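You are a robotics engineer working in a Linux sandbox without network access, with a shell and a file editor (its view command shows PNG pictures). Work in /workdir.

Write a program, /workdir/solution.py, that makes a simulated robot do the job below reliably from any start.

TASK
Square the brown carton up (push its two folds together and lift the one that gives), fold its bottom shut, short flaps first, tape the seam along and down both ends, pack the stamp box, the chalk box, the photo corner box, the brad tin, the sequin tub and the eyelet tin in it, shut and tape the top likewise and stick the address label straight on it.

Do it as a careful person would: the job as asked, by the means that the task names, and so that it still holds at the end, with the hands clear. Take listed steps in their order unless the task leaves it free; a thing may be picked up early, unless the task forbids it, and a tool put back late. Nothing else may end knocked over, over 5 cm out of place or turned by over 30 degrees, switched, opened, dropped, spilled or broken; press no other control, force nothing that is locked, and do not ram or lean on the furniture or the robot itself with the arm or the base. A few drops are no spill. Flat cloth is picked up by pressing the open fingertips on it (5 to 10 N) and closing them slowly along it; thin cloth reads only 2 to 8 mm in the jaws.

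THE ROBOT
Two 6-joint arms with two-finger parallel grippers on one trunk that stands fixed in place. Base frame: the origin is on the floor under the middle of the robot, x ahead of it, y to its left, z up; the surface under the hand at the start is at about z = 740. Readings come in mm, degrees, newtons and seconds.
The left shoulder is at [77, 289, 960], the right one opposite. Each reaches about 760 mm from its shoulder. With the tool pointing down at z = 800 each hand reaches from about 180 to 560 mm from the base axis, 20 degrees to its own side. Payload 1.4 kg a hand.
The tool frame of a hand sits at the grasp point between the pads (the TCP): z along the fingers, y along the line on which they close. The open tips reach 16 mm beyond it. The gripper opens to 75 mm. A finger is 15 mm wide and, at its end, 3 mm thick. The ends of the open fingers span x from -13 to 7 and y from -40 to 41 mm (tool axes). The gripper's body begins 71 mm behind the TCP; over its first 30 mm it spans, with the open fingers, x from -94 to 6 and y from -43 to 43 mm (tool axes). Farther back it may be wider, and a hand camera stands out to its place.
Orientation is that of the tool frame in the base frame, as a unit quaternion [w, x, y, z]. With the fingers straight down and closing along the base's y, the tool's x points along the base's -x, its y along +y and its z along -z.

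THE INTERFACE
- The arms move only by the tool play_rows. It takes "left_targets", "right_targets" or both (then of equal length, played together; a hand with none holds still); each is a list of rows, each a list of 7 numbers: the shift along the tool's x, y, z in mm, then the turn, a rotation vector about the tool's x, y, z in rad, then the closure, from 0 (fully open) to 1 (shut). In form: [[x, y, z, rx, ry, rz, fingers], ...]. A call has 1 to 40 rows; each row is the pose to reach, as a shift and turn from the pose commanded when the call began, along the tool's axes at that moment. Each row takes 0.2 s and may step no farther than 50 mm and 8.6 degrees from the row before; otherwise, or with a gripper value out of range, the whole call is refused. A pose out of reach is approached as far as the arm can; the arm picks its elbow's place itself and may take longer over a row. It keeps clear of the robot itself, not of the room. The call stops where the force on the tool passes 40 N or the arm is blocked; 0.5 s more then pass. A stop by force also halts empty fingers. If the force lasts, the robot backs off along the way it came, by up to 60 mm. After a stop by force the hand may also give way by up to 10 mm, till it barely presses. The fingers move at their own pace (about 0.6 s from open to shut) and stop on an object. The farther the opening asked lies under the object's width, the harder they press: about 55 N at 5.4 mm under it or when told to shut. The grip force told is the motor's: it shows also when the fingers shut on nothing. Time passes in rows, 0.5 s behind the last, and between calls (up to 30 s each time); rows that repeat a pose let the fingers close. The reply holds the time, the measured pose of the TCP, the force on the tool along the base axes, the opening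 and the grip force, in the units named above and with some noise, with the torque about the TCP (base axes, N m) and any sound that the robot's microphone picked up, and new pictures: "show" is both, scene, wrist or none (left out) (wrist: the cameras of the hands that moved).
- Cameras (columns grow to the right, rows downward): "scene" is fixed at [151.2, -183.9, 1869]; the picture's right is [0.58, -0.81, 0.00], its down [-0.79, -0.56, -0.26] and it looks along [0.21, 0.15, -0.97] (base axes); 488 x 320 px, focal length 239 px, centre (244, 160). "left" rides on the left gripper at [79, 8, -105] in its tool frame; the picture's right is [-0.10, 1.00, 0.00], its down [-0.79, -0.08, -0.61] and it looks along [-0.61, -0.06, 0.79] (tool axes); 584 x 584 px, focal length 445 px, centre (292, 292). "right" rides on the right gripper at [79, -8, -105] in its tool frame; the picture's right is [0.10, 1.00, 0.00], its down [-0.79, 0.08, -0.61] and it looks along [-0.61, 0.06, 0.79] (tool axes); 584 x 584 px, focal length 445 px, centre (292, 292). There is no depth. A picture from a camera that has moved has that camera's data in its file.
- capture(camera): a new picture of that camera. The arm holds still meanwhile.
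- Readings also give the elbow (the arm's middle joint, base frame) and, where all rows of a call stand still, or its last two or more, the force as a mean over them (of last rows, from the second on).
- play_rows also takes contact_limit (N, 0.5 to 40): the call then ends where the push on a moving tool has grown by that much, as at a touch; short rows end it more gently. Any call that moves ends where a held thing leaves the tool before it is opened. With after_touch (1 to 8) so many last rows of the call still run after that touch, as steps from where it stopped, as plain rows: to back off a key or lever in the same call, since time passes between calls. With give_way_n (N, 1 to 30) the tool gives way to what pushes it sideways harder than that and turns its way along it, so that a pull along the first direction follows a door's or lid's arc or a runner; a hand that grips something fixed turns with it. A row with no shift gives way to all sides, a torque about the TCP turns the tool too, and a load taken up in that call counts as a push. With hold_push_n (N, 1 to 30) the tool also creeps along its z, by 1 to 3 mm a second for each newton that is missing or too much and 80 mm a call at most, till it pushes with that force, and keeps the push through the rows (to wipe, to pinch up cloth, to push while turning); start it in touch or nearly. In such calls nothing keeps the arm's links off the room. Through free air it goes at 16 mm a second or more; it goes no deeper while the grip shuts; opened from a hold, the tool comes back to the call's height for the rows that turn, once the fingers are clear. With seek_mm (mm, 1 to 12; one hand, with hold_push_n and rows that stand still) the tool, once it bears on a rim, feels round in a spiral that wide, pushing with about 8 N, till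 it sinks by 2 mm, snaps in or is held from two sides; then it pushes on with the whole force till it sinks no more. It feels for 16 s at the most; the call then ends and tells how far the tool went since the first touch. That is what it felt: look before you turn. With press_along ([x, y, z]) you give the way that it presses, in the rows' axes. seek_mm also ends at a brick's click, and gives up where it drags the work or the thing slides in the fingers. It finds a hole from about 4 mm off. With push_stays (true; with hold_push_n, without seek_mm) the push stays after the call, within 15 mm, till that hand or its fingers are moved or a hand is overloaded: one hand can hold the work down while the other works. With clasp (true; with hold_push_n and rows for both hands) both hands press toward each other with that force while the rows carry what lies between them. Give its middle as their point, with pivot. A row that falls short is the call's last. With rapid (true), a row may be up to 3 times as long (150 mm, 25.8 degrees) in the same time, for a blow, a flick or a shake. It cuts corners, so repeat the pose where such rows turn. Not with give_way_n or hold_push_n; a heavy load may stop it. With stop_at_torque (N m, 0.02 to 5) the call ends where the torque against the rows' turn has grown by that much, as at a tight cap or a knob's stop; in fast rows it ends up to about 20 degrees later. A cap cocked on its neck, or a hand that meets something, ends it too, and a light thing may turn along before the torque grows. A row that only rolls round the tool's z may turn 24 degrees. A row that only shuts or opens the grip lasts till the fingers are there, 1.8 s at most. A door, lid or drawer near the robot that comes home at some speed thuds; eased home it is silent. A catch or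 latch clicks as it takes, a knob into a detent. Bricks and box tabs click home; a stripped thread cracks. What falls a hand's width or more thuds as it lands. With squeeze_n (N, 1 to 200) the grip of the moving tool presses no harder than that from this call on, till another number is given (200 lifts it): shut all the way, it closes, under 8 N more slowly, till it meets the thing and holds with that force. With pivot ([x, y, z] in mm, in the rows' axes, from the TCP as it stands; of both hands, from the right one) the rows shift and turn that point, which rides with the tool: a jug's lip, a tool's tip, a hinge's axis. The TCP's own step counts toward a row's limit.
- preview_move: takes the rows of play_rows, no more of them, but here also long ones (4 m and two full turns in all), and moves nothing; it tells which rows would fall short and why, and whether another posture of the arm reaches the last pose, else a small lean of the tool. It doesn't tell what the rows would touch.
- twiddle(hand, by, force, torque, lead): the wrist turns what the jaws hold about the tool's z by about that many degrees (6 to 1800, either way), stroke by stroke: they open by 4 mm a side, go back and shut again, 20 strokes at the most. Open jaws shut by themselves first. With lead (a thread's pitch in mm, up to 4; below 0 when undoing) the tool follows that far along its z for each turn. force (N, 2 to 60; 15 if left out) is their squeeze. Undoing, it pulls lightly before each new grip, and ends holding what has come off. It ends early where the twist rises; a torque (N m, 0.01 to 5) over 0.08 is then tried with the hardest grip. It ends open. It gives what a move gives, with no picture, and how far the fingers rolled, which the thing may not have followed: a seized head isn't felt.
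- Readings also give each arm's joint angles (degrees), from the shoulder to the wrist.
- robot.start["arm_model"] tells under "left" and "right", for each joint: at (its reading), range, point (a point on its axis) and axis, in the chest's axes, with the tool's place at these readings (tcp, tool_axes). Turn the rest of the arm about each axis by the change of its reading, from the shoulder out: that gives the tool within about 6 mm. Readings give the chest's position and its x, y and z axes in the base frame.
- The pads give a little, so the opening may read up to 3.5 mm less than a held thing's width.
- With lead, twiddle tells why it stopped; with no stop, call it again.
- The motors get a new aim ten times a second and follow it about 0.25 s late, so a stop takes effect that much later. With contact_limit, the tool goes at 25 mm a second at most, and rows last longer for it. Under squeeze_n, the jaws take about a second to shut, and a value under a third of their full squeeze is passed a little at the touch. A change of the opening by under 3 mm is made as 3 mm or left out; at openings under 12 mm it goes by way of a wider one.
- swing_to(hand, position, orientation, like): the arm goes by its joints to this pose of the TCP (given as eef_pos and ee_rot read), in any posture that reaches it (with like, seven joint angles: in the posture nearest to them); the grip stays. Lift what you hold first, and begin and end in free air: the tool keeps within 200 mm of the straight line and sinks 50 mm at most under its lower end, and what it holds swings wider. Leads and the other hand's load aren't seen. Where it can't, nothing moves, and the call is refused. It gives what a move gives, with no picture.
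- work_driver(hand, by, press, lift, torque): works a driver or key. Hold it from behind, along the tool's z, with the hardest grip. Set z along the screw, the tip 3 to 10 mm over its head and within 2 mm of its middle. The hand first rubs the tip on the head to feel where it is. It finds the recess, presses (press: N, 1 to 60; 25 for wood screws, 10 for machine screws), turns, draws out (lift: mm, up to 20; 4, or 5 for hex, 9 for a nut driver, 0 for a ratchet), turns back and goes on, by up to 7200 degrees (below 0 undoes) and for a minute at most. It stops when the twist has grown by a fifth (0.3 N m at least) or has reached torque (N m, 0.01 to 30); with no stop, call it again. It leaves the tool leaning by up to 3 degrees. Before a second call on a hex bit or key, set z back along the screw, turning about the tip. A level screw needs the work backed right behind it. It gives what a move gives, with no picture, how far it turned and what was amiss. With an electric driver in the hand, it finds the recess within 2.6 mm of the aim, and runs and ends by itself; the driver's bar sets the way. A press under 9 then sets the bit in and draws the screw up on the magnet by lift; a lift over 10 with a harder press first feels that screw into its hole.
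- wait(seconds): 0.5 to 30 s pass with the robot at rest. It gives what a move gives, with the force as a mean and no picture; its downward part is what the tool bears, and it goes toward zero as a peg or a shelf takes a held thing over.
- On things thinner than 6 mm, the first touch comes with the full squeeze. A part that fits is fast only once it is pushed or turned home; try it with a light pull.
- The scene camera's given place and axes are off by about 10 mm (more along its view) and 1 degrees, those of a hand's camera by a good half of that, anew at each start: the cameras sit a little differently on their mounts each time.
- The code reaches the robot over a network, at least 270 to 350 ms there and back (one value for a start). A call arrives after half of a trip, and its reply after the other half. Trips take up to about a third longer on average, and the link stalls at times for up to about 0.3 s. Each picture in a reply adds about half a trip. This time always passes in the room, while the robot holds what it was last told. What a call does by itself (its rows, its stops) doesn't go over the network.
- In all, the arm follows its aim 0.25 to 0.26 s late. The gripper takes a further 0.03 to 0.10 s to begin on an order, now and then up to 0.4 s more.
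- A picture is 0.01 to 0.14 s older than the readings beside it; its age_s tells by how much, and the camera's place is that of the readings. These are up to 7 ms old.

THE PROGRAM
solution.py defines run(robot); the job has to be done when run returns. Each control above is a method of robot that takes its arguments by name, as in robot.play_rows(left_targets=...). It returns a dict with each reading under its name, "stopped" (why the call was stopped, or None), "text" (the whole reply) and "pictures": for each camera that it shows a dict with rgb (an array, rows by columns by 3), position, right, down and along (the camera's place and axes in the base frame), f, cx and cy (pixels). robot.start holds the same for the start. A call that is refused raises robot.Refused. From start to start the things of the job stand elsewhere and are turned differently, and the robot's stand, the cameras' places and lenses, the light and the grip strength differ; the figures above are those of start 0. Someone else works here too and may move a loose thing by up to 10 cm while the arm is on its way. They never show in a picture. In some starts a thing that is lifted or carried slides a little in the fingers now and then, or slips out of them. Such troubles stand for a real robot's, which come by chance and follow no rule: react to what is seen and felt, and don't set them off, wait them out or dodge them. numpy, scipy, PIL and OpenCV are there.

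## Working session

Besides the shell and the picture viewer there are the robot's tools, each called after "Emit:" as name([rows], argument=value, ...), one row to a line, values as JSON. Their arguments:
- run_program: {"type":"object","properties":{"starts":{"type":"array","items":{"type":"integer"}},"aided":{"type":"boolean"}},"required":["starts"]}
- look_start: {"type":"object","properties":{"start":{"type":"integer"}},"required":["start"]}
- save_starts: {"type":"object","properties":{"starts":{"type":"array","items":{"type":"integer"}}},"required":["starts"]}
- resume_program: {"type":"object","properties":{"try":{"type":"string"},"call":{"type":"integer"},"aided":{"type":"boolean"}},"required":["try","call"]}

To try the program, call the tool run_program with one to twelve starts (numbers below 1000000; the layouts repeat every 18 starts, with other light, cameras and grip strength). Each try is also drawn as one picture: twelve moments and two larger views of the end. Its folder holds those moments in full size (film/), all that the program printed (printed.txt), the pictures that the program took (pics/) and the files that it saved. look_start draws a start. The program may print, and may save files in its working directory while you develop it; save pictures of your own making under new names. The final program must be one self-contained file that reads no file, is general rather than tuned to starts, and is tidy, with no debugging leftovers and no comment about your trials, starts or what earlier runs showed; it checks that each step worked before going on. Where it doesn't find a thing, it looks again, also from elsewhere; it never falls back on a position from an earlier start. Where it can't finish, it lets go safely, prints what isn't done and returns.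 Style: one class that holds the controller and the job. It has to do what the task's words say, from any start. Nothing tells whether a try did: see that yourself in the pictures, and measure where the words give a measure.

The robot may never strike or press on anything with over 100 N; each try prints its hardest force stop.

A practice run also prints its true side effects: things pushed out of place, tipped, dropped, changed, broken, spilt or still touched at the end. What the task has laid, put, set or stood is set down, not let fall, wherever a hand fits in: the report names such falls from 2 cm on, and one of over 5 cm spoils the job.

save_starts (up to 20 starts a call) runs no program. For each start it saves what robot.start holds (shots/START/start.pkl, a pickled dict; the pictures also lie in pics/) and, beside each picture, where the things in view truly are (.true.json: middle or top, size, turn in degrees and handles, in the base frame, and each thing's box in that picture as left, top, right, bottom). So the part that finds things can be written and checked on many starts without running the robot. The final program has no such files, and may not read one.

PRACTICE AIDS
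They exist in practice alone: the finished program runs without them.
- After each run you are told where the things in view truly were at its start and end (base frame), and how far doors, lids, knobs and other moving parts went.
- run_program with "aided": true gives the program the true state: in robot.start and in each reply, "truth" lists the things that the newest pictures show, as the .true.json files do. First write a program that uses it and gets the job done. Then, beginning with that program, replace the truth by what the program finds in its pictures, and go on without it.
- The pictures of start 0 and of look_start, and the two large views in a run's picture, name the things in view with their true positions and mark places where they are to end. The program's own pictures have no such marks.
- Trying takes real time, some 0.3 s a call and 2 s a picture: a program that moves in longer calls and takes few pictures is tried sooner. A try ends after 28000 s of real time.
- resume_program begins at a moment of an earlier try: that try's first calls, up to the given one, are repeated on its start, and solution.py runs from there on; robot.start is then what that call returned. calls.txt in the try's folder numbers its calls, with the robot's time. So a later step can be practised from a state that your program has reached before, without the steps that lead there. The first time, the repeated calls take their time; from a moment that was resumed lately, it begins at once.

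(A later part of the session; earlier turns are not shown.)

```bash
cd /workdir/src; cat g_handle.py h_carton.py y_job.py
```

```text
    # ------------------------------------------------------- taking and putting

    def hold(self, hand, name, origin, axes, balls, weight, centre):
        """Notes what a hand holds, from the thing's own frame in the tool frame and its balls and weight in that frame."""
        self.held[hand] = Held(name, self.width(hand), origin, axes, moved(balls, origin, axes), weight, origin + axes @ centre)
        self.blocks.pop(name, None)

    def approach(self, hand, name, plan, grip):
        """Brings open fingers round a thing. The plan gives the tool's pose; it is made anew where the thing is seen to have moved."""
        self.rest(OTHER[hand])
        for _ in range(4):
            (p, R), before = plan(), self.blocks[name]
            self.travel(hand, p + 70 * Z, R, grip)
            if not self.find(name, [self.snap(hand)]):
                self.search(name)
            now = self.blocks[name]
            shift, twist = (now.centre - before.centre) * [1, 1, 0], wrap(yaw_of(now) - yaw_of(before), 180)
            if np.linalg.norm(shift) < 8 and abs(twist) < 6 and np.linalg.norm(self.aim[hand].p - p - 70 * Z) < 1:
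                p, R = before.centre + shift + turn(Z, twist) @ (p - before.centre), turn(Z, twist) @ R
                self.go(hand, Aim(p + 30 * Z, R), speed=70, rest=3, exact=True)
                self.go(hand, Aim(p), speed=50, rest=3, exact=True)
                if np.linalg.norm(self.miss(hand)) > 9:
                    raise Trouble(f"the fingers do not get round the {name}")
                return
        raise Trouble(f"the {name} does not stay in its place")

    def seize(self, hand, name, width, force):
        self.grip(hand, 1.0, squeeze_n=force)
        if not -7 < self.width(hand) - width < 4:
            raise Trouble(f"the {name} is not between the fingers")

    def release(self, hand, grip):
        self.held[hand] = self.held[hand]._replace(weight=0.0)
        self.grip(hand, grip, squeeze_n=200)
        self.held[hand], self.contact[hand] = NOTHING, FINGERTIP

    # The items.

    @staticmethod
    def item_grasp(name, centre, yaw, tilt):
        item, R = ITEMS[name], down(yaw, tilt)
        pads = centre + (item.size[2] / 2 - 12) * Z + (8 * np.tan(np.radians(tilt)) - item.behind) * heading(yaw)
        return pads - 12 * R[:, 2], R

    def grasp_rooms(self, hand, name):
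        """A function of an item's middle and the tool's yaw and tilt that yields the room on the way down to it."""
        grip = opening(ITEMS[name].size[1] + 24)
        room, over_table = self.room(hand, grip, (name, "table"), True), self.room(hand, grip, (name,), True)

        def rooms(*grasp):
            p, R = self.item_grasp(name, *grasp)
            yield over_table(p, R) + 10
            yield from (room(p + up * Z, R) for up in (0, 70, 35))
        return rooms

    def plan_grasp(self, hand, name):
        """The tool's yaw and tilt for taking an item; the tilt is as near as can be to the one that packs it level."""
        block, rooms = self.blocks[name], self.grasp_rooms(hand, name)
        yaws = range(-180, 180, 10) if is_round(name) else (yaw_of(block), yaw_of(block) + 180)
        options = [(0.25 * abs(tilt - ITEMS[name].tilt), (yaw, tilt)) for yaw in yaws for tilt in range(-12, 61, 3)]
        grasp, room = roomiest(options, lambda grasp: rooms(block.centre, *grasp), 14)
        if room < 1:
            raise Trouble(f"the {name} is out of reach")
        return grasp

    def hand_for(self, name):
        return "left" if self.blocks[name].centre[1] > 150 else "right"

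    def take_item(self, name):
        """Lifts an item, and gives the hand and its tilt."""
        hand, size = self.hand_for(name), ITEMS[name].size
        self.approach(hand, name, lambda: self.item_grasp(name, self.blocks[name].centre, *self.plan_grasp(hand, name)), opening(size[1] + 24))
        self.seize(hand, name, size[1], 25)
        p, R = self.pose(hand)
        axes = R.T @ frame(Z, cross(R[:, 1], Z))
        self.hold(hand, name, (self.blocks[name].centre - p) @ R * [1, 0, 1], axes, item_balls(name), 0.6, np.zeros(3))
        self.go(hand, Aim(self.aim[hand].p + 70 * Z), speed=100)
        return hand, np.degrees(np.arcsin(axes[2, 0]))

    def set_item_down(self, hand, place, yaw, tilt):
        """Lowers the held item, as level as the room allows, to a place on the table or on the carton's floor."""
        held = self.held[hand]
        size = ITEMS[held.name].size
        grip = opening(size[1] + 8)
        room = self.room(hand, grip, ("table",))

        def lowest(x):
            R = down(yaw + x[0], x[1], x[2])
            height = abs(x[3]) + 6 - ((held.balls[:, :3] - held.origin) @ R[2]).min()
            return place + vec(x[4], x[5], height) - R @ held.origin, R, height - size[2] / 2

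        def merit(x):
            p, R, fall = lowest(x)
            return min(room(p, R), 7) - 0.2 * fall - 0.4 * max(0, fall - 16) - 0.3 * np.hypot(*x[4:]) - (0.02 if is_round(held.name) else 0.15) * abs(x[0])
        best = climb(merit, (0, tilt, 0, 8, 0, 0), (6, 6, 10, 6, 4, 4), self.random, 20)[0]
        way, last = [lowest(best)[:2]], np.r_[lowest(best)[0][:2], best[:3]]
        while way[-1][0][2] < place[2] + (70 if place[2] < MAT_TOP + 1 else 225):
            pose = lambda x: (vec(*x[:2], way[-1][0][2] + 25), down(yaw + x[2], *x[3:]))
            last = climb(lambda x: min(room(*pose(x)), 25) - 0.012 * ((x - last) ** 2).sum(), last, (4, 4, 3, 4, 4), self.random, 8)[0]
            way.append(pose(last))
        if min(room(*pose) for pose in way) < -1:
            raise Trouble(f"there is no room for the {held.name}")
        self.travel(hand, *way[-1], speed=150)
        for i in range(len(way) - 2, -1, -2):
            self.go(hand, *way[max(i - 1, 0):i + 1][::-1], speed=60, rest=3, exact=True)
            if np.linalg.norm(self.miss(hand)) > 14:
                raise Trouble(f"the {held.name} is caught on its way down")
        self.release(hand, grip)
        self.blocks[held.name] = Block(place + vec(*best[4:], size[2] / 2), turn(Z, yaw + best[0]), size / 2)
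        self.go(hand, *way[1:], speed=80)

    def set_aside(self, name):
        """Puts an item on a free place beside the working space, from which it can be taken with the tilt for packing."""
        hand, tilt = self.take_item(name)
        item, rooms = ITEMS[name], self.grasp_rooms(hand, name)
        others = stacked([block for key, block in self.blocks.items() if key != "table"] + self.working_space())

        def place_rooms(option):
            centre, yaw = option
            yield gap_to_blocks(footprint_balls(Block(centre, turn(Z, yaw), item.size / 2)), others) / 2.5
            yield from rooms(centre, yaw, tilt)
            yield from rooms(centre, yaw, item.tilt)
        places = cuboid(np.arange(max(self.mat[0] - EDGE_BEFORE_MAT + 55, 220), 640, 20), SIDE[hand] * np.arange(230, 620, 20), (TABLE + item.size[2] / 2,))
        options = [(0.01 * abs(abs(centre[1]) - 330), (centre, yaw)) for centre in places for yaw in range(-120, 121, 30)]
        (centre, yaw), room = roomiest(options, place_rooms, 14)
        if room < 2:
            raise Trouble(f"there is no free place for the {name}")
        self.set_item_down(hand, vec(*centre[:2], TABLE), yaw, tilt)

    def working_space(self):
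        """The strip of table on which the carton is worked, and what the flat carton sweeps on its way there."""
        space = [Block(vec(500, 55, TABLE), np.eye(3), vec(400, 245, 50))]
        if self.box.skew < 45:
            space += [Block(vec(x, y, TABLE), turn(Z, yaw), vec(200, 145, 50)) for x, y, yaw in np.linspace(self.box[:3], self.squaring_place(), 5)]
        return space

    def clear_away(self, name):
        if gap_to_blocks(footprint_balls(self.blocks[name]), stacked(self.working_space())) < 0:
            self.set_aside(name)

    # The tape gun. For taping the hand holds it reversed, with the camera over the roll.

    @staticmethod
    def gun_grasp(place, reverse):
        R = turn(Z, place[2])
        return vec(*place[:2], GUN_HEIGHT) + R @ (vec(25, 0, -9) if reverse else vec(-5, 0, -8)), R @ down(180 * reverse)

    def take_gun(self, reverse):
        self.approach("left", "gun", lambda: self.gun_grasp(gun_place(self.blocks["gun"]), reverse), 0.2)
        self.seize("left", "gun", 20, 200)
        place, (p, R) = gun_place(self.blocks["gun"]), self.pose("left")
        self.hold_gun((vec(*place[:2], GUN_HEIGHT) - p) @ R * [1, 0, 1], down(180 * reverse).T)
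        self.go("left", Aim(self.aim["left"].p + 70 * Z), speed=100)

    def hold_gun(self, origin, axes):
        self.hold("left", "gun", origin, axes, GUN_BALLS, *GUN_WEIGHT)
        self.contact["left"] = origin + axes @ ROLLER

    def lay_gun(self, place):
        held = self.held["left"]
        R = turn(Z, place[2]) @ held.axes.T
        p = vec(*place[:2], GUN_HEIGHT) - R @ held.origin
        self.travel("left", p + 50 * Z, R, speed=150)
        self.go("left", Aim(p + 2 * Z), speed=60, exact=True)
        self.held["left"] = held._replace(weight=0.0)
        self.go("left", Aim(p - 2 * Z), speed=40)
        self.release("left", 0.2)
        self.blocks["gun"] = gun_block(*place)
        self.go("left", Aim(p + 70 * Z), speed=100)

    def parking_place(self):
        """A free place beside the working space where the left hand can take the gun either way round."""
        room = self.room("left", 0.2, ("gun", "table"), True)
        others = stacked([block for name, block in self.blocks.items() if name not in ("gun", "table")] + self.working_space()[:1])

        def rooms(place):
            rim = footprint_balls(gun_block(*place))
            yield rim[:, 0].min() - self.mat[0] + EDGE_BEFORE_MAT + 20
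            yield from (room(p + up * Z, R) for p, R in (self.gun_grasp(place, way) for way in (True, False)) for up in (0, 70))
            yield gap_to_blocks(rim, others) / 2.5
        places = cuboid(range(260, 500, 10), range(400, 560, 15), range(70, 131, 10))
        return roomiest([(0.02 * np.linalg.norm(place - [330, 450, 90]), place) for place in places], rooms, 25)[0]

    def park_gun(self):
        place = self.parking_place()
        self.take_gun(False)
        self.lay_gun(place)

    # -------------------------------------------------------------- the carton

    def begin(self, stage):
        """Takes both hands through free air to the first stage of a move that they make together."""
        for hand, aim in zip(HANDS, stage):
            self.travel(hand, *aim[:3])

    def squaring_place(self):
        return vec(max(400, self.mat[0] - EDGE_BEFORE_MAT + 125), 60, -90)

    def slide_flat(self):
        """Slides the flat carton, under a fingertip of either hand, to where both reach its folds."""
        goal = self.squaring_place()
        for _ in range(4):
            start = vec(*self.box[:3])
            if np.all(np.abs(goal - start) < (15, 20, 6)):
                return

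            def aim(hand, yaw, tilt, part, up=0.0, press=0.0, pull=0.0):
                at = lambda x, y, yaw: vec(x, y, MAT_TOP + 12) - SIDE[hand] * 130 * heading(yaw)
                R, way = down(yaw, tilt), unit(at(*goal) - at(*start))
                return Aim(tip_at(at(*start + part * (goal - start)) + up * Z, R), R, 1.0, pull * way - press * Z)
            leans = {}
            for hand in HANDS:
                room = self.room(hand, 1.0, ("box", "table"), True)
                options = [(0.05 * abs(yaw) + 0.3 * abs(tilt), (yaw, tilt)) for yaw in range(-90, 91, 30) for tilt in (-20, -10, 0, 10, 20)]
                leans[hand] = roomiest(options, lambda lean: (room(*aim(hand, *lean, part, up)) for part in (0, 1) for up in (0, 50)))[0]
            stage = lambda *how: [aim(hand, *leans[hand], *how) for hand in HANDS]
            self.begin(stage(0, 50))
            self.both(stage(0, 5), stage(0, 0, 4), speed=60, exact=True)
            self.both(*[stage(part, 0, 4.5, 1.5) for part in np.linspace(0.1, 1, 5)], speed=50, rest=2)
            self.both(stage(1), stage(1, 50), speed=100)
            self.inspect(self.box._replace(x=goal[0], y=goal[1], yaw=goal[2]))
        raise Trouble("the flat carton does not follow the fingers")

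    def fold_aims(self, depth):
        """Functions for the aims of the left hand, which braces the left fold, and of the right, which lifts the other.

        The right hand's lower fingertip lies behind the fold, by a depth below its hinge, and its upper one over the wall beyond.
        """
        R = turn(Z, self.box.yaw + 90)
        hinge = vec(self.box.x, self.box.y, MAT_TOP) - (110 - 80 * cos(self.box.skew)) * R[:, 1]

        def brace(push, press=2.0, out=0.0, up=0.0, lean=45):
            axes = R @ down(0, 0, -lean)
            return Aim(tip_at(hinge + R @ vec(0, 222 + out - 0.3 * push, 1 + up), axes), axes, 1.0, R @ vec(0, -push, -press))

        def lift(skew, push, press=0.0, out=0.0, up=0.0):
            tilt, fold = min(25, skew / 3), vec(0, -160 * cos(skew), 4 + 160 * sin(skew))
            axes = R @ turn(X, 17) @ down(0, tilt)
            z = fold[2] - depth + 3 * sin(tilt)
            y = fold[1] - max(4 * sin(skew), (4 - (fold[2] - z) * cos(skew)) / max(sin(skew), 0.3) if skew > 76 else 0)
            force = push * unit(vec(0, 220, 4) - fold) - press * Z
            return Aim(hinge + R @ vec(0, y - out + 0.35 * push, z + up) - axes @ LOWER_TIP, axes, 0.2, R @ force)
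        self.contact["right"] = LOWER_TIP
        skew = max(self.box.skew, FLAT_SKEW) if depth > 5 else FLAT_SKEW
        self.begin((brace(0, 0, 10, 50), lift(skew, 0, 0, 10, 50)))
        self.both((brace(0, 0, 7, 20), lift(skew, 0, 0, 10, 20)), speed=80, rest=2, exact=True)
        self.both((brace(0, 2, 5), lift(skew, 0, 0, 10)), speed=50, rest=2, exact=True)
        return brace, lift

    def crack_folds(self, depth):
        """Pushes the flat carton's folds together and lifts the right one; it gives only to a fingertip at its hinge's height."""
        brace, lift = self.fold_aims(depth)
        stages = lambda *steps: [(brace(push), lift(skew, push)) for skew, push in steps]
        self.both(*stages((2, 14)), speed=25, rest=2)
        self.both(*stages((6, 14), (7, 27), (9, 27), (13, 22), (18, 16), (24, 12), (32, 8), (42, 6)), speed=25, rest=2)
        gives = self.miss("right")[1] > -10
        if gives:
            self.both(*stages((60, 4), (75, 3), (90, 2), (75, 2), (60, 1), (45, 1), (28, 0)), speed=70)
        else:
            self.both(*stages((24, 8), (12, 8), (3, 8), (2, 0)), speed=50)
        self.both((brace(0, 0, 15, 30), lift(28 if gives else 2, 0, 0, 35)), speed=80)
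        self.contact["right"] = FINGERTIP
        self.inspect(self.box._replace(skew=22.0), self.box)

    def square_up(self):
        """Lifts the fold that gives, and bends it well past upright so that the carton stays square."""
        for depth in (-0.5, -3, 2, -5, 4):
            if self.box.skew < 10:
                self.slide_flat()
                self.crack_folds(depth)
        if self.box.skew < 10:
            raise Trouble("the fold does not give")
        box = self.box
        brace, lift = self.fold_aims(14.5)
        self.doubts = [box._replace(skew=skew, y=y) for skew, y in ((30.0, box.y + 20), (80.0, 15))]
        skews = np.linspace(box.skew, 90, 7)
        self.both(*[(brace(push), lift(skew, push)) for skew, push in zip(skews, np.interp(skews, (20, 45, 90), (8, 6, 3)))], speed=60)
        if np.linalg.norm(self.miss("right")) > 20:
            raise Trouble("the fold does not come up")
        self.both((brace(2, 0, 0, 20, 35), lift(90, 3, 2)), speed=40)
        slide = (15 - box.y - 80 * cos(box.skew)) * heading(box.yaw + 180)
        slid = lambda aim: aim._replace(p=aim.p + slide)
        self.both((slid(brace(4, 0, 0, 20, 35)), slid(lift(90, 3))), speed=60)
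        x, y, _ = vec(box.x, box.y, 0) + slide + 80 * cos(box.skew) * heading(box.yaw + 180)
        self.set_box(box._replace(x=x, y=y, skew=90.0))
        self.go("right", slid(lift(98, 3, 7)), speed=40)
        self.go("left", slid(brace(0, 0, 40, 28, 35)), slid(brace(0, 0, 170, 118, 35)), speed=100)
        self.go("right", *[slid(lift(skew, 1.5, 6)) for skew in (107, 115, 124, 132, 139)], speed=50, rest=15)
        self.go("right", *[slid(lift(*step)) for step in ((130, 0, 3), (115, 0, 1), (100, 0), (85, 0), (85, 0, 0, 25, 30))], speed=50)
        self.contact["right"] = FINGERTIP
        self.inspect()
        if abs(self.box.skew - 90) > 15:
            raise Trouble("the carton does not stay square")

    def turn_over(self, axis, offset, place):
        """Clasps the carton between two fingertips on an axis of its own, off its middle by an offset, and gives it a quarter turn."""
        box = self.box
        half = np.abs(axis) @ (114, 84, 0) + 2
        across = np.degrees(np.arctan2(axis[1], axis[0])) - 90

        def turned(angle):
            x, y, yaw = vec(*box[:3]) + min(1, angle / 60) * (place - vec(*box[:3]))
            return box._replace(x=x, y=y, yaw=yaw, tipped=turn(axis, angle) @ box.tipped)

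        def aim(hand, roll, angle, up, out, push=0.0):
            now = turned(angle)
            R, side = turn(Z, now.yaw + across), SIDE[hand]
            axes = R @ turn(Y, roll + angle * 82 / 90 - 90) @ turn(X, -36 * side) @ down()
            point = middle_of(now) + turn(Z, now.yaw) @ now.tipped @ offset + side * (half + out) * R[:, 1] + up * Z
            return Aim(tip_at(point, axes), axes, 1.0, -side * push * R[:, 1])
        arc = [(angle, 25 if angle < 80 else 12, -1) for angle in range(0, 91, 15)]
        rolls = {}
        for hand in HANDS:
            room = self.room(hand, 1.0, ("box",), True)
            steps = [(0, 0, 25), (90, 5, 20), (0, 0, 0)] + arc
            rolls[hand] = roomiest([(0, roll) for roll in range(-20, 126, 3)], lambda roll: (room(*aim(hand, roll, *step)) for step in steps), 60)[0]
        stage = lambda *step: [aim(hand, rolls[hand], *step) for hand in HANDS]
        self.begin(stage(0, 0, 25))
        self.both(stage(0, 0, 6), speed=100, rest=2, exact=True)
        self.both(stage(0, 0, -1, 7), speed=40)
        self.both(*[stage(*step, 7) for step in arc], speed=100)
        self.both(stage(90, 5, -1, 7), speed=40)
        self.both(stage(90, 5, 0, 2), stage(90, 5, 6), speed=20)
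        self.set_box(turned(90))
        self.both(stage(90, 5, 20), speed=100)
        self.inspect()

    # ----------------------------------------------------------------- the job

    def let_go(self):
        """Takes all pushes off, opens the fingers unless they carry something, and backs both hands off."""
        for hand in HANDS:
            held = self.held[hand]
            if held.name and self.width(hand) < held.width - 8:
                self.held[hand] = NOTHING
            if not self.held[hand].name:
                self.contact[hand] = FINGERTIP
        try:
            self.move({hand: [Aim(push=NO_PUSH)] for hand in HANDS})
            for hand in HANDS:
                self.adopt(hand, self.command[hand])
                if not self.held[hand].name and self.width(hand) > 2:
                    self.grip(hand, min(self.aim[hand].grip, opening(self.width(hand) + 20)), squeeze_n=200)
                p, R, grip, _ = self.aim[hand]
                room, back = self.room(hand, grip), -R[:, 2]
                shifts = [(0, 0 * Z), (0, 50 * Z), (0, 50 * back), (0, 30 * (back + Z)), (5, 50 * unit(back * [1, 1, 0] + 1e-6))]
                shift = roomiest(shifts, lambda shift: (room(p + part * shift, R) + 20 * (1 - part) for part in (1, 0.5)))[0]
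                self.go(hand, Aim(p + shift), speed=60)
        except Trouble as trouble:
            print(f"While letting go, {trouble}.")

    def attempt(self, step, *args):
        """Does a step; after a trouble it lets go, looks at the carton again and tries anew."""
        for tries in range(4):
            try:
                if tries and self.box is not None:
                    self.inspect(self.box, *self.doubts)
                self.doubts = []
                return step(*args)
            except Trouble as trouble:
                print(f"In {step.__name__}, {trouble}.")
                self.let_go()
        raise Trouble(f"{step.__name__} has failed")
```

```bash
cd /workdir/dev; cat mk2.sh dev2.py lib2.py g2.py t2.py sub.py
```

```text
#!/bin/bash
cd /workdir/dev; cat ../src/[a-y]_*.py dev2.py "$@" > /workdir/solution.py; python3 -m py_compile /workdir/solution.py

import pickle, time, traceback
np.set_printoptions(precision=1,suppress=True,linewidth=170)
A=vec
TUPLES={'Held':Held,'Aim':Aim,'Block':Block,'Arm':Arm,'Carton':Carton,'View':View}
def plain(o):
    if isinstance(o,tuple) and hasattr(o,'_fields'):return ('#',type(o).__name__,[({} if f=='masks' else plain(x)) for f,x in zip(o._fields,o)])
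    if isinstance(o,dict):return {k:plain(v) for k,v in o.items()}
    if isinstance(o,(list,tuple)):return type(o)(plain(x) for x in o)
    return o
def rich(o):
    if isinstance(o,tuple) and len(o)==3 and isinstance(o[0],str) and o[0]=='#':return TUPLES[o[1]](*[rich(x) for x in o[2]])
    if isinstance(o,dict):return {k:rich(v) for k,v in o.items()}
    if isinstance(o,(list,tuple)):return type(o)(rich(x) for x in o)
    return o
def dump(j,full=False):return pickle.dumps(plain({k:v for k,v in j.__dict__.items() if k not in('robot','reading') and (full or k!='blind')}))
class Logged:
    def __init__(s,robot):s.r=robot;s.start=robot.start;s.Refused=robot.Refused;s.log=[('start',{},robot.start)];s.n=0;s.states={};s.fits=[];s.views=[];s.T={}
    def __getattr__(s,name):
        f=getattr(s.r,name)
        def call(**kw):
            s.snap();r=f(**kw);s.n+=1;s.log.append((name,kw,{k:v for k,v in r.items() if k!='pictures'}))
            for t in r.get('truth',[]):s.T[t['name'].replace('brown carton ','').replace('brown ','')]=dict(t,n=s.n)
            ex=[l for l in r['text'].split('\n') if not l.startswith(('stops so far','time','left_','right_','chest','left joints','right joints','pictures'))]
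            if ex and name!='capture':print('  TEXT',s.n,' | '.join(ex)[:200])
            return r
        return call
    def snap(s):s.states[s.key()]=dump(s.j)
    def key(s):r=s.j.reading;return (round(r['time'],1),)+tuple(np.round(r['left_eef_pos']))+tuple(np.round(r['right_eef_pos']))
    def save(s):
        s.snap();pickle.dump((s.states,{h:np.packbits(b) for h,b in s.j.blind.items()}),open('states2.pkl','wb'));pickle.dump(dict(log=s.log,views=s.views),open('log.pkl','wb'))
def restore(j,state,blind):
    j.__dict__.update(rich(pickle.loads(state)));j.blind={h:np.unpackbits(b)[:584*584].reshape(584,584)>0 for h,b in blind.items()}
_snap=Job.snap
def snap(j,hand):
    v=_snap(j,hand)
    if isinstance(j.robot,Logged):j.robot.views.append((j.robot.n,plain(v),dump(j),j.reading.get('truth')))
    return v
Job.snap=snap
def run(robot):
    robot=Logged(robot);j=Job(robot);robot.j=j;j.resumed=False
    if robot.start['time']>0:
        import glob
        k=np.array(robot.key());best=(9,None)
        for f in sorted(glob.glob('/workdir/runs/*/states2.pkl'))[::-1]:
            S,blind=pickle.load(open(f,'rb'))
            for kk,v in S.items():
                d=np.abs(np.array(kk)-k).max()
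                if d<best[0]:best=(d,v,blind,f)
            if best[0]<1.1:break
        if best[1] is None:print('NO STATE')
        else:restore(j,*best[1:3]);print('state',best[0],best[3]);j.resumed=True
    try:experiment(j)
    except Exception:print('\n'.join(l for l in traceback.format_exc().split('\n') if not l.startswith('    '))[-700:])
    robot.save()
_fit_box=Job.fit_box
def fit_box(j,V,g,w):
    b,q=_fit_box(j,V,g,w);j.lastq=q
    if q<.9:print(f'    fit n{len(V)} wide{int(w)} q{q:.2f}',vec(*b[:3],b.skew),b.upper)
    return b,q
Job.fit_box=fit_box
def flaps(j):
    T=j.robot.T;f=lambda n:f"{T[n]['now']:.0f}" if n in T and T[n]['n']>j.robot.n-3 else '-'
    return 'W'+f('left wall')+'/'+f('back wall')+' B'+'/'.join(f(s+' bottom flap') for s in('left','right','front','back'))+' T'+'/'.join(f(s+' top flap') for s in('left','right','front','back'))
_inspect=Job.inspect
def inspect(j,*g):
    _inspect(j,*g);T=j.robot.T;b=j.box;e=''
    if 'carton' in T and T['carton']['n']>j.robot.n-3:
        t=T['carton'];e=min((panels(b)[f'box wall {k}'].centre-t['centre'] for k in(1,3)),key=np.linalg.norm);e=f"err{e} {wrap(b.yaw-t['yaw'],180):.1f}"
    print(f'  [{j.robot.n}] box',vec(*b[:3],b.skew).round(),b.upper.round(),f'q{j.lastq:.2f}',e,flaps(j))
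Job.inspect=inspect
def say(j,tag,hands=HANDS):print(f'  [{j.robot.n}] {tag}',*[f"{h[0]} e{j.miss(h).round()} F{np.round(j.reading[h+'_wrist_force'])} w{j.width(h):.0f}" for h in hands])
_attempt=Job.attempt
def attempt(j,step,*a):
    n=j.robot.n
    try:return _attempt(j,step,*a)
    finally:
        if j.robot.n>n:print(f"{step.__name__}{[x for x in a if isinstance(x,str)] or ''} {n}-{j.robot.n}")
Job.attempt=attempt
_play=Job.play
VERBOSE=[0]
def play(j,paths,**k):
    if not VERBOSE[0]:return _play(j,paths,**k)
    try:_play(j,paths,show='scene',**k)
    finally:
        t=j.robot.T.get('carton',{})
        print(f'  [{j.robot.n}]',*[f"{h[0]}{j.touch_point(h).round()} e{j.miss(h).round()} F{np.round(j.reading[h+'_wrist_force'])}".replace('.','').replace('  ',' ') for h in paths],flaps(j) if VERBOSE[0]>1 else flaps(j).split()[0],*([t['centre'],t['yaw'],t['tilt']] if t.get('n')==j.robot.n else []))
Job.play=play
import pickle,glob,sys,time
exec(compile(''.join(open(f).read() for f in sorted(glob.glob('/workdir/src/[a-y]_*.py'))+['/workdir/dev/dev2.py']),'ALL','exec'))
class Dry:
    Refused=RuntimeError
    def __init__(s,start):
        s.start=start;s.pics=start.get('pictures');s.r={k:v for k,v in start.items() if k not in('pictures','arm_model')};s.n=0;s.cmd={};s.q={};s.T={}
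        for h in HANDS:
            w,x,y,z=start[h+'_ee_rot'];s.cmd[h]=(A(*start[h+'_eef_pos']),Rotation.from_quat([x,y,z,w]).as_matrix());s.q[h]=inverse(RATED[h],*s.cmd[h])[0]
    def play_rows(s,**k):
        s.n+=1
        for h in HANDS:
            if h+'_targets' in k:
                p0,R0=s.cmd[h]
                for r in np.array(k[h+'_targets']):
                    p,R=p0+R0@r[:3],R0@Rotation.from_rotvec(r[3:6]).as_matrix();qc=inverse(RATED[h],p,R)[0]-DROOP;L=lag_limit(qc)-BACKLASH;s.q[h]=np.clip(s.q[h],qc-L,qc+L)
                s.cmd[h]=(p,R);s.put(h,r[6]);n=len(k[h+'_targets'])
        s.r['time']+=n*.2+.8
        return dict(s.r,stopped=None,text='',pictures={})
    def put(s,h,grip):
        p,R=forward(RATED[h],s.q[h])[:2];x,y,z,w=Rotation.from_matrix(R).as_quat();q=np.degrees(s.q[h])*([-1,1,1,1,1,-1] if h=='left' else [1,1,1,1,-1,1])+[0,0,90,0,90,0]
        s.r.update({h+'_eef_pos':list(p),h+'_ee_rot':[w,x,y,z],h+'_joint angles':list(np.insert(q,2,0)),h+'_width':75*(1-grip)})
    def capture(s,**k):s.n+=1;return dict(s.r,stopped=None,text='',pictures=s.pics)
    def wait(s,seconds):s.r['time']+=seconds;return s.capture()
def dry(n):return Job(Dry(pickle.load(open(f'/workdir/shots/{n}/start.pkl','rb'))))
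def loadrun(run):
    d=glob.glob(f'/workdir/runs/{run}*')[0];L=pickle.load(open(d+'/log.pkl','rb'));S,blind=pickle.load(open(d+'/states2.pkl','rb'));return L,S,blind
def job_at(run,idx=-1):
    L,S,blind=loadrun(run);r=dict(L['log'][0][2])
    for l in (L['log'][:idx+1] if idx>=0 else L['log']):r.update(l[2])
    j=Job(Dry(r));restore(j,S[(round(r['time'],1),)+tuple(np.round(r['left_eef_pos']))+tuple(np.round(r['right_eef_pos']))],blind)
    for h in HANDS:j.robot.cmd[h]=forward(RATED[h],j.command[h])[:2]
    return j
def truths(L):return {t['name'].replace('brown carton ','').replace('brown ',''):t for l in L['log'] for t in l[2].get('truth',[])}
def project(j,v,P):
    eye,ax=j.camera(v);s=(np.atleast_2d(P)-eye)@ax;f,cx,cy=v.lens
    return s[:,:2]/np.maximum(s[:,2:],1e-3)*f+[cx-.5,cy-.5],s[:,2]
EDG=[(a,b) for a in range(8) for b in range(a) if bin(a^b).count('1')==1]
def overlay(j,v,blocks=None,parts=(),mask=None):
    im=v.rgb.copy()
    if mask:m=j.mask(v,mask);im[m&~ndimage.binary_erosion(m)]=(255,0,255)
    for n,b in (j.blocks if blocks is None else blocks).items():
        if n=='table':continue
        C=corners(b)
        for a,c in EDG:
            uv,z=project(j,v,np.linspace(C[a],C[c],30));uv=uv[z>30]
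            if len(uv)>1:cv2.polylines(im,[np.round(np.clip(uv,-3000,3000)*8).astype(np.int32)],False,(0,255,255),1,cv2.LINE_AA,3)
    for p in parts:
        uv,z=project(j,v,p)
        if z.min()>20:cv2.polylines(im,[np.round(cv2.convexHull(uv.astype(np.float32))*8).astype(np.int32)],True,(0,0,255),1,cv2.LINE_AA,3)
    return im
def show(ims,cols=3,scale=.7,out='/workdir/v/a.png'):
    ims=[cv2.resize(i,None,fx=scale,fy=scale,interpolation=cv2.INTER_AREA) for i in ims];ims+=[ims[0]*0]*(-len(ims)%cols)
    cv2.imwrite(out,np.vstack([np.hstack(ims[i:i+cols]) for i in range(0,len(ims),cols)])[...,::-1])
def alltruth(run):
    L,_,_=loadrun(run);return truths(L)
def views_of(run):return [rich(v[1]) for v in loadrun(run)[0]['views']]
def found(run):
    "job after the survey, with all things found (cached)"
    import os
    j=job_at(run,33);f=f'/workdir/dev/cache/{run}.pkl';os.makedirs('/workdir/dev/cache',exist_ok=True)
    if not os.path.exists(f):
        k=job_at(run,33);L,S,blind=loadrun(run);V=views_of(run)[:16];k.arm=dict(RATED);k.blocks={'table':k.blocks['table']}
        k.mount=rich(pickle.loads(L['views'][15][2]))['mount'];k.calibrate(V)
        print([k.find(n,V) for n in('leaflet','feeder','gun',*ITEMS)]);k.gun_home=gun_place(k.blocks['gun']);pickle.dump(dump(k),open(f,'wb'))
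    j.__dict__.update(rich(pickle.loads(pickle.load(open(f,'rb')))));return j
AUD={}
def make_dry():
    Job.snap=lambda j,h:None;Job.find=lambda j,n,v:True;Job.miss=lambda j,h:np.zeros(3);Job.heard=lambda j,s:True
    def insp(j,*g):
        g=g[0] if g else j.box
        for h in HANDS:
            if not j.held[h].name:j.face(h,middle_of(g),430,-SIDE[h]*50,55)
        j.set_box(g)
    Job.inspect=insp;Job.seize=lambda j,h,n,w,f:j.grip(h,1.0)
    play=Job.play
    def audited(j,paths,**k):
        rows={h:j.commands(h,p) for h,p in paths.items()}
        names=[n for n in j.blocks if not n.startswith(('box','table'))]
        for i in range(1,len(next(iter(rows.values())))):
            B={};C={}
            for h in HANDS:
                c,_,a=rows[h][i] if h in rows else (j.command[h],0,j.aim[h]);q,r=inverse(j.arm[h],a.p,a.R)
                B[h]=arm_balls(j.arm[h],q,np.vstack([hand_balls(a.grip),j.held[h].balls]));C[h]=arm_balls(RATED[h],c,hand_balls(a.grip))
                if h in rows:
                    AUD['joint']=min(AUD.get('joint',99),r);AUD['robot']=min(AUD.get('robot',99),gap_to_blocks(B[h],ROBOT))
                    for n in names:AUD[n]=min(AUD.get(n,99),gap_to_blocks(B[h],stacked([j.blocks[n]])))
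            AUD['arms']=min(AUD.get('arms',99),gap_between(*B.values()));AUD['cmd']=min(AUD.get('cmd',99),gap_between(*C.values())-30)
        return play(j,paths,**k)
    Job.play=audited
def do(j,name,*a,lim=12):
    AUD.clear();t=time.time();t0=j.reading['time']
    try:getattr(j,name)(*a);e=''
    except Trouble as x:e='TROUBLE '+str(x)
    low={k:round(v) for k,v in AUD.items() if v<(3 if k=='joint' else lim)}
    if AUD or e:print(f"  {name}{[x for x in a if isinstance(x,str)] or ''} {j.reading['time']-t0:.0f}s cpu{time.time()-t:.0f}",low or '',e)
    return not e
def rows_of(run,n,hand):
    "joint commands of call n"
    L,_,_=loadrun(run);j=job_at(run,n-1);p0,R0=forward(RATED[hand],j.command[hand])[:2]
    return j,[(inverse(RATED[hand],p0+R0@r[:3],R0@Rotation.from_rotvec(r[3:6]).as_matrix())[0],r[6]) for r in np.array(L['log'][n][1][hand+'_targets'])]
def experiment(j):
    j.attempt(j.find_things);j.attempt(j.park_gun)
    for n in ITEMS:j.attempt(j.clear_away,n)
    j.attempt(j.square_up);j.attempt(j.turn_over,-X,vec(0,3,25),vec(395,10,-90))
exec(open('lib2.py').read())
J=[(r,found(r)) for r in sys.argv[1:]];make_dry()
for r,j in J:
    print(r,j.mat,j.parking_place())
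    do(j,'park_gun')
    for n in ITEMS:do(j,'clear_away',n)
    do(j,'slide_flat');do(j,'square_up');do(j,'turn_over',-X,vec(0,3,25),vec(395,10,-90))
def sub(f,a,b,n=1):
    f='/workdir/src/'+f;s=open(f).read();assert s.count(a)==n,(f,a,s.count(a));open(f,'w').write(s.replace(a,b))
def between(f,a,b,new):
    f='/workdir/src/'+f;s=open(f).read();i=s.index(a);k=s.index(b,i) if b else len(s);open(f,'w').write(s[:i]+new+s[k:])
```

```bash
cd /workdir/dev; ./mk2.sh g2.py; cat x2.py x1.py
```

```text
def flap_name(k): return ('box fs1','box fn1','box fs-1','box fn-1')[k]
def pinch_pose(grasp,k,c,b,al,rim,back=0):
    hand,end,tilt,pos=grasp;u=turn(Z,b+90*k)@X;t=np.cross(Z,u);Q=turn(t,-al);R=Q@down(b+90*k+90+end,tilt)
    return A(c[0],c[1],rim-(0 if k%2 else 4))+(82 if k%2 else 112)*u+pos*t+55*Q[:,2]-back*R[:,2],R
def plan_pinch(j,ks,path,rim,still=True):
    def score(o):
        k,grasp=o;hand=grasp[0];g=j.gauge(hand,.4,('box',));g0=j.gauge(hand,.4,(flap_name(k),flap_name(k).replace(' f',' ')));o=[]
        for i,(step,back) in enumerate([(path[0],60),(path[0],0),(path[-1],60)]+[(s,0) for s in path[1:]]):
            q,room=inverse(hand,*pinch_pose(grasp,k,*step,rim,back));o+=[g(q),3*room,40]+([3*g0(q)] if still or i<2 else[])
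            if min(o)<-20:return -99
        return min(o)-abs(grasp[2]-35)*.1-abs(grasp[3])*.03
    o=max(((k,(h,e,t,x*(90 if k%2 else 55))) for k in ks for h in HANDS for e in(0,180) for t in(0,15,30,45,60) for x in(-1,-.6,-.3,0,.3,.6,1)),key=score)
    print(o,round(score(o)));return o
def crease2(j,k,c,b,rim,top=45):
    _,grasp=plan_pinch(j,[k],[(c,b,a) for a in(0,top/2,top)],rim);hand=grasp[0]
    C=lambda al,g,dn=0,back=0:(*pinch_pose(grasp,k,c,b,al,rim,back),g,-dn*Z)
    j.contact[hand]=A(0,0,0)
    j.travel(hand,*C(0,.4,back=60)[:3])
    j.move(**{hand:[C(0,.4)]},speed=80,exact=True);j.go(hand,grip=1,rest=4,squeeze_n=200)
    j.move(**{hand:[C(a,1,5) for a in np.linspace(0,top,7)]},speed=60,rest=3,show='scene');say(j,f'crease{k}',(hand,))
    j.move(**{hand:[C(top*.7,1,3),C(top*.4,1)]},speed=60)
    j.go(hand,grip=.5,rest=3);j.move(**{hand:[C(top*.4,.5,back=60)]},speed=100,show='scene');say(j,'free',(hand,))
    j.contact[hand]=FINGERTIP
    return hand
def rest_pose(j,h):j.travel(h,A(270,(1 if h=='left' else -1)*330,975),down(0,5))
def short_aims(c,yaw,al,rho=58,off=0,F=0):
    Rz=turn(Z,yaw);o={};a=np.radians(al)
    for h,s in(('left',1),('right',-1)):
        l=np.radians(np.interp(al,[0,90,150],[50,35,22]));nrm=A(0,s*np.cos(a),np.sin(a))
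        R=Rz@frame(A(0.1,-s*np.sin(l),-np.cos(l)),x=s*Y)
        p=c+Rz@(A(0,s*112,0)+rho*A(0,-s*np.sin(a),np.cos(a))+(4+off)*nrm)
        o[h]=(tip(p,R),R,1,-F*Rz@nrm)
    return o
def btruth(j,c,b):
    j.note(j.robot.capture(camera='scene'));t=truth(j)['carton'];b=b+wrap(t['yaw']-b,180);f=A(*t['centre']);u=turn(Z,b)@Y
    o=min((f+k*82*u for k in(-1,1)),key=lambda x:np.linalg.norm((x-c)[:2]));print('box',o,b);return o,b
def tape_seam(j,c,b,end='top'):
    s=turn(Z,b)@X;n=turn(Z,b)@Y;c=c.copy()
    def G(ds,dz,psi,Fs=0,Fz=0):return gun_aim(j,c+ds*s+dz*Z,b,psi,Fs*s+Fz*Z)
    def at():r=roller_at(j)-c;return r@s,r[2]
    def rep(tag):
        T=truth(j);r=roller_at(j)-c;F=j.force('left');g=T.get('red tape gun')
        print(f"[{j.robot.n} {tag}] s{r@s:.0f} n{r@n:.0f} z{r[2]:.0f} F {F@s:.0f} {F[2]:.0f}",*flaps(j,end).values(),*((T['carton']['centre'],T['carton']['yaw'],T['carton']['tilt']) if 'carton' in T else ''))
    K=dict(speed=30,rest=2,show='scene')
    P=-84;F=FW
    j.travel('left',*G(-150,-42,P)[:3],show='scene')
    if 'red tape gun' in truth(j):regrasp_truth(j)
    R=down(b+55,HT);c0=c.copy();H=lambda dz,F,g=0,Fs=0:(tip(c0+HS*s+dz*Z,R),R,g,-F*Z-Fs*s)
    j.contact['right']=FINGERTIP
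    j.travel('right',*H(75,0)[:3])
    j.move(right=[H(40,2),H(20,7),H(10,9),H(4,HP,0.4)],speed=60,rest=4,show='scene');rep('holder');say(j,'',('right',),False)
    j.move(left=[G(-138,-42,P)],speed=40,rest=3,exact=True,show='scene');rep('near')
    j.move(left=[G(-124,-42,P,0),G(-124,-42,P,F)],right=[H(4,HP,.4),H(4,HP,.4,3)],speed=30,rest=3,show='scene');rep('wall');say(j,'',('right',),False)
    c+=s*(at()[0]+121)
    j.move(left=[G(-121,-25,P,F),G(-121,-10,P,F)],**K);rep('up')
    j.move(left=[G(-121,4,P,F-1)],**K);rep('up')
    for dz in(10,16,22):
        if at()[0]>-114 and at()[1]>4:break
        j.move(left=[G(-121,dz,P,F-2)],**K);rep('up')
    j.move(left=[G(-100,12,P,1,-4),G(-90,12,P,1,-7),G(-70,12,-90,1,-8)],right=[H(4,HP,.4),H(4,7,.4)],**K);rep('top')
    p=j.aim['right'].p
    j.move(right=[(p,None,None,-5*Z),(p+6*Z,None,None,NO_PUSH),(p+110*Z,)],speed=60,rest=3,show='scene');rep('holder off')
    R=down(b+25,55);B=lambda out,F:(tip(c-(114+out)*s-40*Z,R),R,1,F*s)
    j.travel('right',A(330,-300,960),down(40,40),1)
    j.move(left=[G(-20,12,-105,1,-8),G(40,12,-122,1,-8),G(85,12,-128,0,-8)],speed=40,rest=2,show='scene');rep('along')
    j.travel('right',*B(45,0)[:3])
    for ds in(100,110,118,126,132):
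        j.move(left=[G(ds,10,-128,0,-5.5)],**K);rep('edge')
        if at()[1]<2:break
    j.move(left=[G(126,-12,-147,-3,-1.5),G(124,-18,-147,-6.5,-1.5)],right=[B(0,3),B(0,6.5)],**K);rep('wall')
    j.move(left=[G(124,-46,-147,-6.5,-1)],**K);rep('down')
    j.move(left=[G(124,-46,-147,-3,0)],right=[B(0,3)],**K);rep('light')
    for psi in range(-142,-100,5):
        j.move(left=[G(124,-46,psi,-3,0)],**K);rep(f'cut{psi}')
        if 'snap' in j.reading['text']:break
    j.move(left=[(j.aim['left'].p,None,None,NO_PUSH),(j.aim['left'].p+30*s,)],right=[(j.aim['right'].p,None,None,NO_PUSH),(j.aim['right'].p-30*s,)],speed=60,show='scene');rep('away')
CAM={h:(A(79,k*8,-105),unit(A(-.61,-k*.06,.79))) for h,k in(('left',1),('right',-1))}
def look(j,hand,target,dist,az,el,show='wrist'):
    "view of target, as near as can be to the wished direction"
    g=j.gauge(hand,0)
    def pose(x):
        a=turn(Z,x[0])@A(np.cos(np.radians(x[1])),0,-np.sin(np.radians(x[1])));R=turn(a,x[3])@down(x[0],90-x[1]-25)
        return target-x[2]*a-R@CAM[hand][0],R
    def score(x):
        q,room=inverse(hand,*pose(x));return min(g(q),3*room,30)-.3*np.hypot(x[0]-az,x[1]-el)-.05*abs(x[2]-dist)-.05*abs(x[3])
    x,t=climb(score,(az,el,dist,0),(20,15,30,30),j.random,15);print(x,round(t));j.travel(hand,*pose(x),0,show=show)
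ITEMS={'stamp box':(78,46,30),'chalk box':(72,50,22),'photo corner box':(62,40,34),'brad tin':(52,52,24),'sequin tub':(44,44,38),'eyelet tin':(48,48,30)}
FLOOR=749.
def set_box(j,c,b,rim=845,short=(0,0),long=(0,0)):
    R=turn(Z,b);j.blocks={k:v for k,v in j.blocks.items() if not k.startswith('box')};h=(rim-741)/2;c=A(c[0],c[1],0)
    for i,k in enumerate((-1,1)):
        j.blocks[f'box s{k}']=Block(c+R@A(k*112,0,741+h),R,A(2,84,h));j.blocks[f'box n{k}']=Block(c+R@A(0,k*82,741+h),R,A(114,2,h))
        Q=R@turn(Y,-k*short[i]);j.blocks[f'box fs{k}']=Block(c+R@A(k*112,0,rim-4)+40*Q[:,2],Q,A(2,80,41))
        Q=R@turn(X,k*long[i]);j.blocks[f'box fn{k}']=Block(c+R@A(0,k*82,rim)+40*Q[:,2],Q,A(112,2,41))
def set_item(j,name,p,yaw):j.blocks[name]=Block(A(*p),turn(Z,yaw),A(*ITEMS[name])/2)
def see(j,cams=('scene',)):
    for c in cams:
        j.note(j.robot.capture(camera=c))
        for t in j.reading.get('truth',[]):
            if t['name'] in ITEMS:set_item(j,t['name'],t['centre'],t['yaw'])
def box_truth(j,b0):
    T=truth(j)
    for n,d in(('carton',82),('back wall',82),('left wall',112),('right wall',112)):
        if n in T:
            t=T[n]
            if n=='carton':y=t['yaw']
            else:y=np.degrees(np.arctan2(*[T[m] for m in('back top flap','front top flap') if m in T][0]['axis'][1::-1]))
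            b=b0+wrap(y-b0,180);f=A(*t['centre']);u=turn(Z,b)@(Y if d==82 else X)
            return min((f+k*d*u for k in(-1,1)),key=lambda c:np.linalg.norm((c-j.boxc)[:2])),b
def drag2(j,c0,b0,c1,b1,rim):
    def aim(way,t,grip,back=0):
        hand,end,side,tilt,s=way;b=b0+(b1-b0)*t+end;R=down(b,tilt);c=c0+(c1-c0)*t
        return (A(c[0],c[1],rim+55)+turn(Z,b)@A(s,side*82,0)-back*R[:,2],R,grip,NO_PUSH)
    def score(way):
        k=way[2]*(-1 if way[1] else 1);g=j.gauge(way[0],.4,('box',));g0=j.gauge(way[0],.4,(f'box fn{k}',f'box n{k}'));o=[]
        for t,back in [(0,60),(1,60)]+[(t,0) for t in np.linspace(0,1,7)]:
            q,room=inverse(way[0],*aim(way,t,.3,back)[:2]);o+=[g(q),3*room,40]+([3*g0(q)] if t==0 else[])
        return min(o)-abs(way[3]-35)*.1
    way=max(((h,e,s,t,x) for h in HANDS for e in(0,180) for s in(-1,1) for t in(15,30,45,60) for x in(-90,-60,-30)),key=score);hand=way[0];print(way,score(way))
    j.travel(hand,*aim(way,0,.4,60)[:3])
    j.move(**{hand:[aim(way,0,.4)]},speed=80,exact=True);j.go(hand,grip=1,rest=4,squeeze_n=200)
    j.move(**{hand:[aim(way,t,1) for t in np.linspace(0,1,9)[1:]]},speed=70,rest=2)
    j.go(hand,grip=.5,rest=3);j.move(**{hand:[aim(way,1,.5,60)]},speed=100,show='scene');say(j,'dragged',(hand,))
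def item_balls(name):
    l,w,h=ITEMS[name]
    if l==w:xy=[(l/2-6)*A(np.cos(a),np.sin(a)) for a in np.arange(12)*np.pi/6]
    else:xy=[(x*(l/2-6),y*(w/2-6)) for x in(-1,0,1) for y in(-1,1)]
    return np.array([(*p,z*(h/2-6),6) for p in xy for z in(-1,1)])
def pick(j,hand,name,tilt0,off,depth=16):
    l,w,h=ITEMS[name];B=j.blocks[name];yaw0=np.degrees(np.arctan2(B.axes[1,0],B.axes[0,0]));grip=max(0,1-(w+26)/75)
    g=j.gauge(hand,grip,(name,'table'));gt=j.gauge(hand,grip,(name,))
    def pose(yaw,t,up=0):
        R=down(yaw,t);f=turn(Z,yaw)@X
        p=B.centre+(h/2-depth)*Z+(-off+depth/2*np.tan(np.radians(t)))*f
        return p-12*R[:,2]+(4+up)*Z,R
    def score(a):
        o=[]
        for up in(0,30,70):
            q,room=inverse(hand,*pose(*a,up));o+=[g(q),gt(q)+10,4*room]
        return min(min(o),14)+.02*min(o)-.3*abs(a[1]-tilt0)
    a=max(((y,t) for y in(range(0,360,10) if l==w else(yaw0,yaw0+180)) for t in range(0,56,3)),key=score);print(name,a,round(score(a),1))
    j.travel(hand,*pose(*a,70),grip);j.go(hand,*pose(*a,28),speed=70,rest=3,exact=True);j.go(hand,*pose(*a),speed=50,rest=3,exact=True);say(j,'at',(hand,),False)
    j.go(hand,grip=1,rest=6,squeeze_n=25);p,R=j.pose(hand)
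    Ri=turn(Z,a[0]);j.held=(R.T@(B.centre-p),R.T@Ri);del j.blocks[name]
    j.load[hand]=(.6,j.held[0]);j.go(hand,*pose(*a,70),speed=100)
    I=item_balls(name);j.carried[hand]=np.c_[j.held[0]+I[:,:3]@j.held[1].T,I[:,3]]
    return a[1]
def put_in(j,hand,name,c,b,slot,yaw,tilt):
    l,w,h=ITEMS[name];grip=1-(w+8)/75;hp,hR=j.held;I=item_balls(name);target=A(c[0],c[1],0)+turn(Z,b)@A(*slot,0)
    g=j.gauge(hand,grip,('table',))
    def pose(a):
        R=down(yaw+a[0],a[1],a[2]);Ri=R@hR;low=(I[:,:3]@Ri[2]).min()-6
        ctr=A(target[0]+a[4],target[1]+a[5],FLOOR+abs(a[3])-low);return ctr-R@hp,R,ctr[2]-FLOOR-h/2
    def score(a):
        p,R,fall=pose(a);q,room=inverse(hand,p,R)
        return min(g(q),4*room,7)-.2*fall-.4*max(0,fall-16)-.3*np.hypot(a[4],a[5])-(.02 if l==w else .15)*abs(a[0])
    a,top=climb(score,(0,tilt,0,8,0,0),(6,6,10,6,4,4),j.random,20)
    p,R,fall=pose(a);print('  place',a,'fall',round(fall),'gap',round(g(inverse(hand,p,R)[0]),1),'z',round(p[2]))
    way=[(p,R)];e=np.r_[p[:2],a[:3]];gaps=[]
    while True:
        z=way[-1][0][2]+25;P=lambda x:(A(x[0],x[1],z),down(yaw+x[2],x[3],x[4]))
        def score(x):
            q,room=inverse(hand,*P(x));return min(g(q),4*room,25)-.012*((x-e)**2).sum()
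        e,top=climb(score,e,(4,4,3,4,4),j.random,8);way.append(P(e));gaps.append(round(g(inverse(hand,*way[-1])[0])))
        if z>975:break
    
    j.travel(hand,*way[-1],speed=150);E=[]
    for i in range(len(way)-2,-1,-2):
        j.move(**{hand:way[max(i-1,0):i+1][::-1]},speed=60,rest=3,exact=True);e=j.pose(hand)[0]-j.aim[hand].p;E.append(e.round())
        if np.linalg.norm(e)>12:j.note(j.robot.capture(camera='scene'));say(j,'stuck');raise Trouble(str(E))
    print('  E',*E)
    j.load[hand]=(0,A(0,0,0));j.go(hand,grip=grip,rest=4);j.carried[hand]=np.zeros((0,4))
    j.move(**{hand:way[1:]},speed=80,show='both')
    set_item(j,name,target+(FLOOR+h/2)*Z,b)
    T=truth(j)
    if name in T:
        t=T[name];set_item(j,name,t['centre'],t['yaw']);print('  lies',turn(Z,-b)@(A(*t['centre'])-A(c[0],c[1],0)),wrap(t['yaw']-b,180),t.get('tilt'))
def pack(j,c,b):
    for name,hand,slot,end,tilt,off in(('stamp box','right',(-66,40),180,28,20),('chalk box','right',(-68,-26),180,28,20),('brad tin','right',(66,40),0,40,0),('eyelet tin','left',(68,-30),0,42,0),('sequin tub','right',(6,40),0,8,0),('photo corner box','right',(6,-26),0,8,0)):
        other=HANDS[hand=='left'];k=1 if other=='left' else -1
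        if k*j.aim[other].p[1]<300:j.travel(other,A(270,k*330,975),down(0,5))
        t=pick(j,hand,name,tilt,off)
        put_in(j,hand,name,c,b,slot,b+end,t)
        if j.reading.get('truth'):c,b=box_truth(j,b);j.boxc=c;set_box(j,c,b);print('  box',c,b)
    return c,b
def world(j):
    j.blocks.pop('items',0);j.blocks.pop('tin',0);j.blocks['wall']=Block(A(500,-780,1000),np.eye(3),A(900,100,900))
    for n,p,y in(('stamp box',(292,-210,756),-115),('chalk box',(455,-221,752),52),('photo corner box',(447,-447,757),-46),('brad tin',(598,-246,752),0),('sequin tub',(318,-399,759),0),('eyelet tin',(592,478,755),0)):set_item(j,n,p,y)
```

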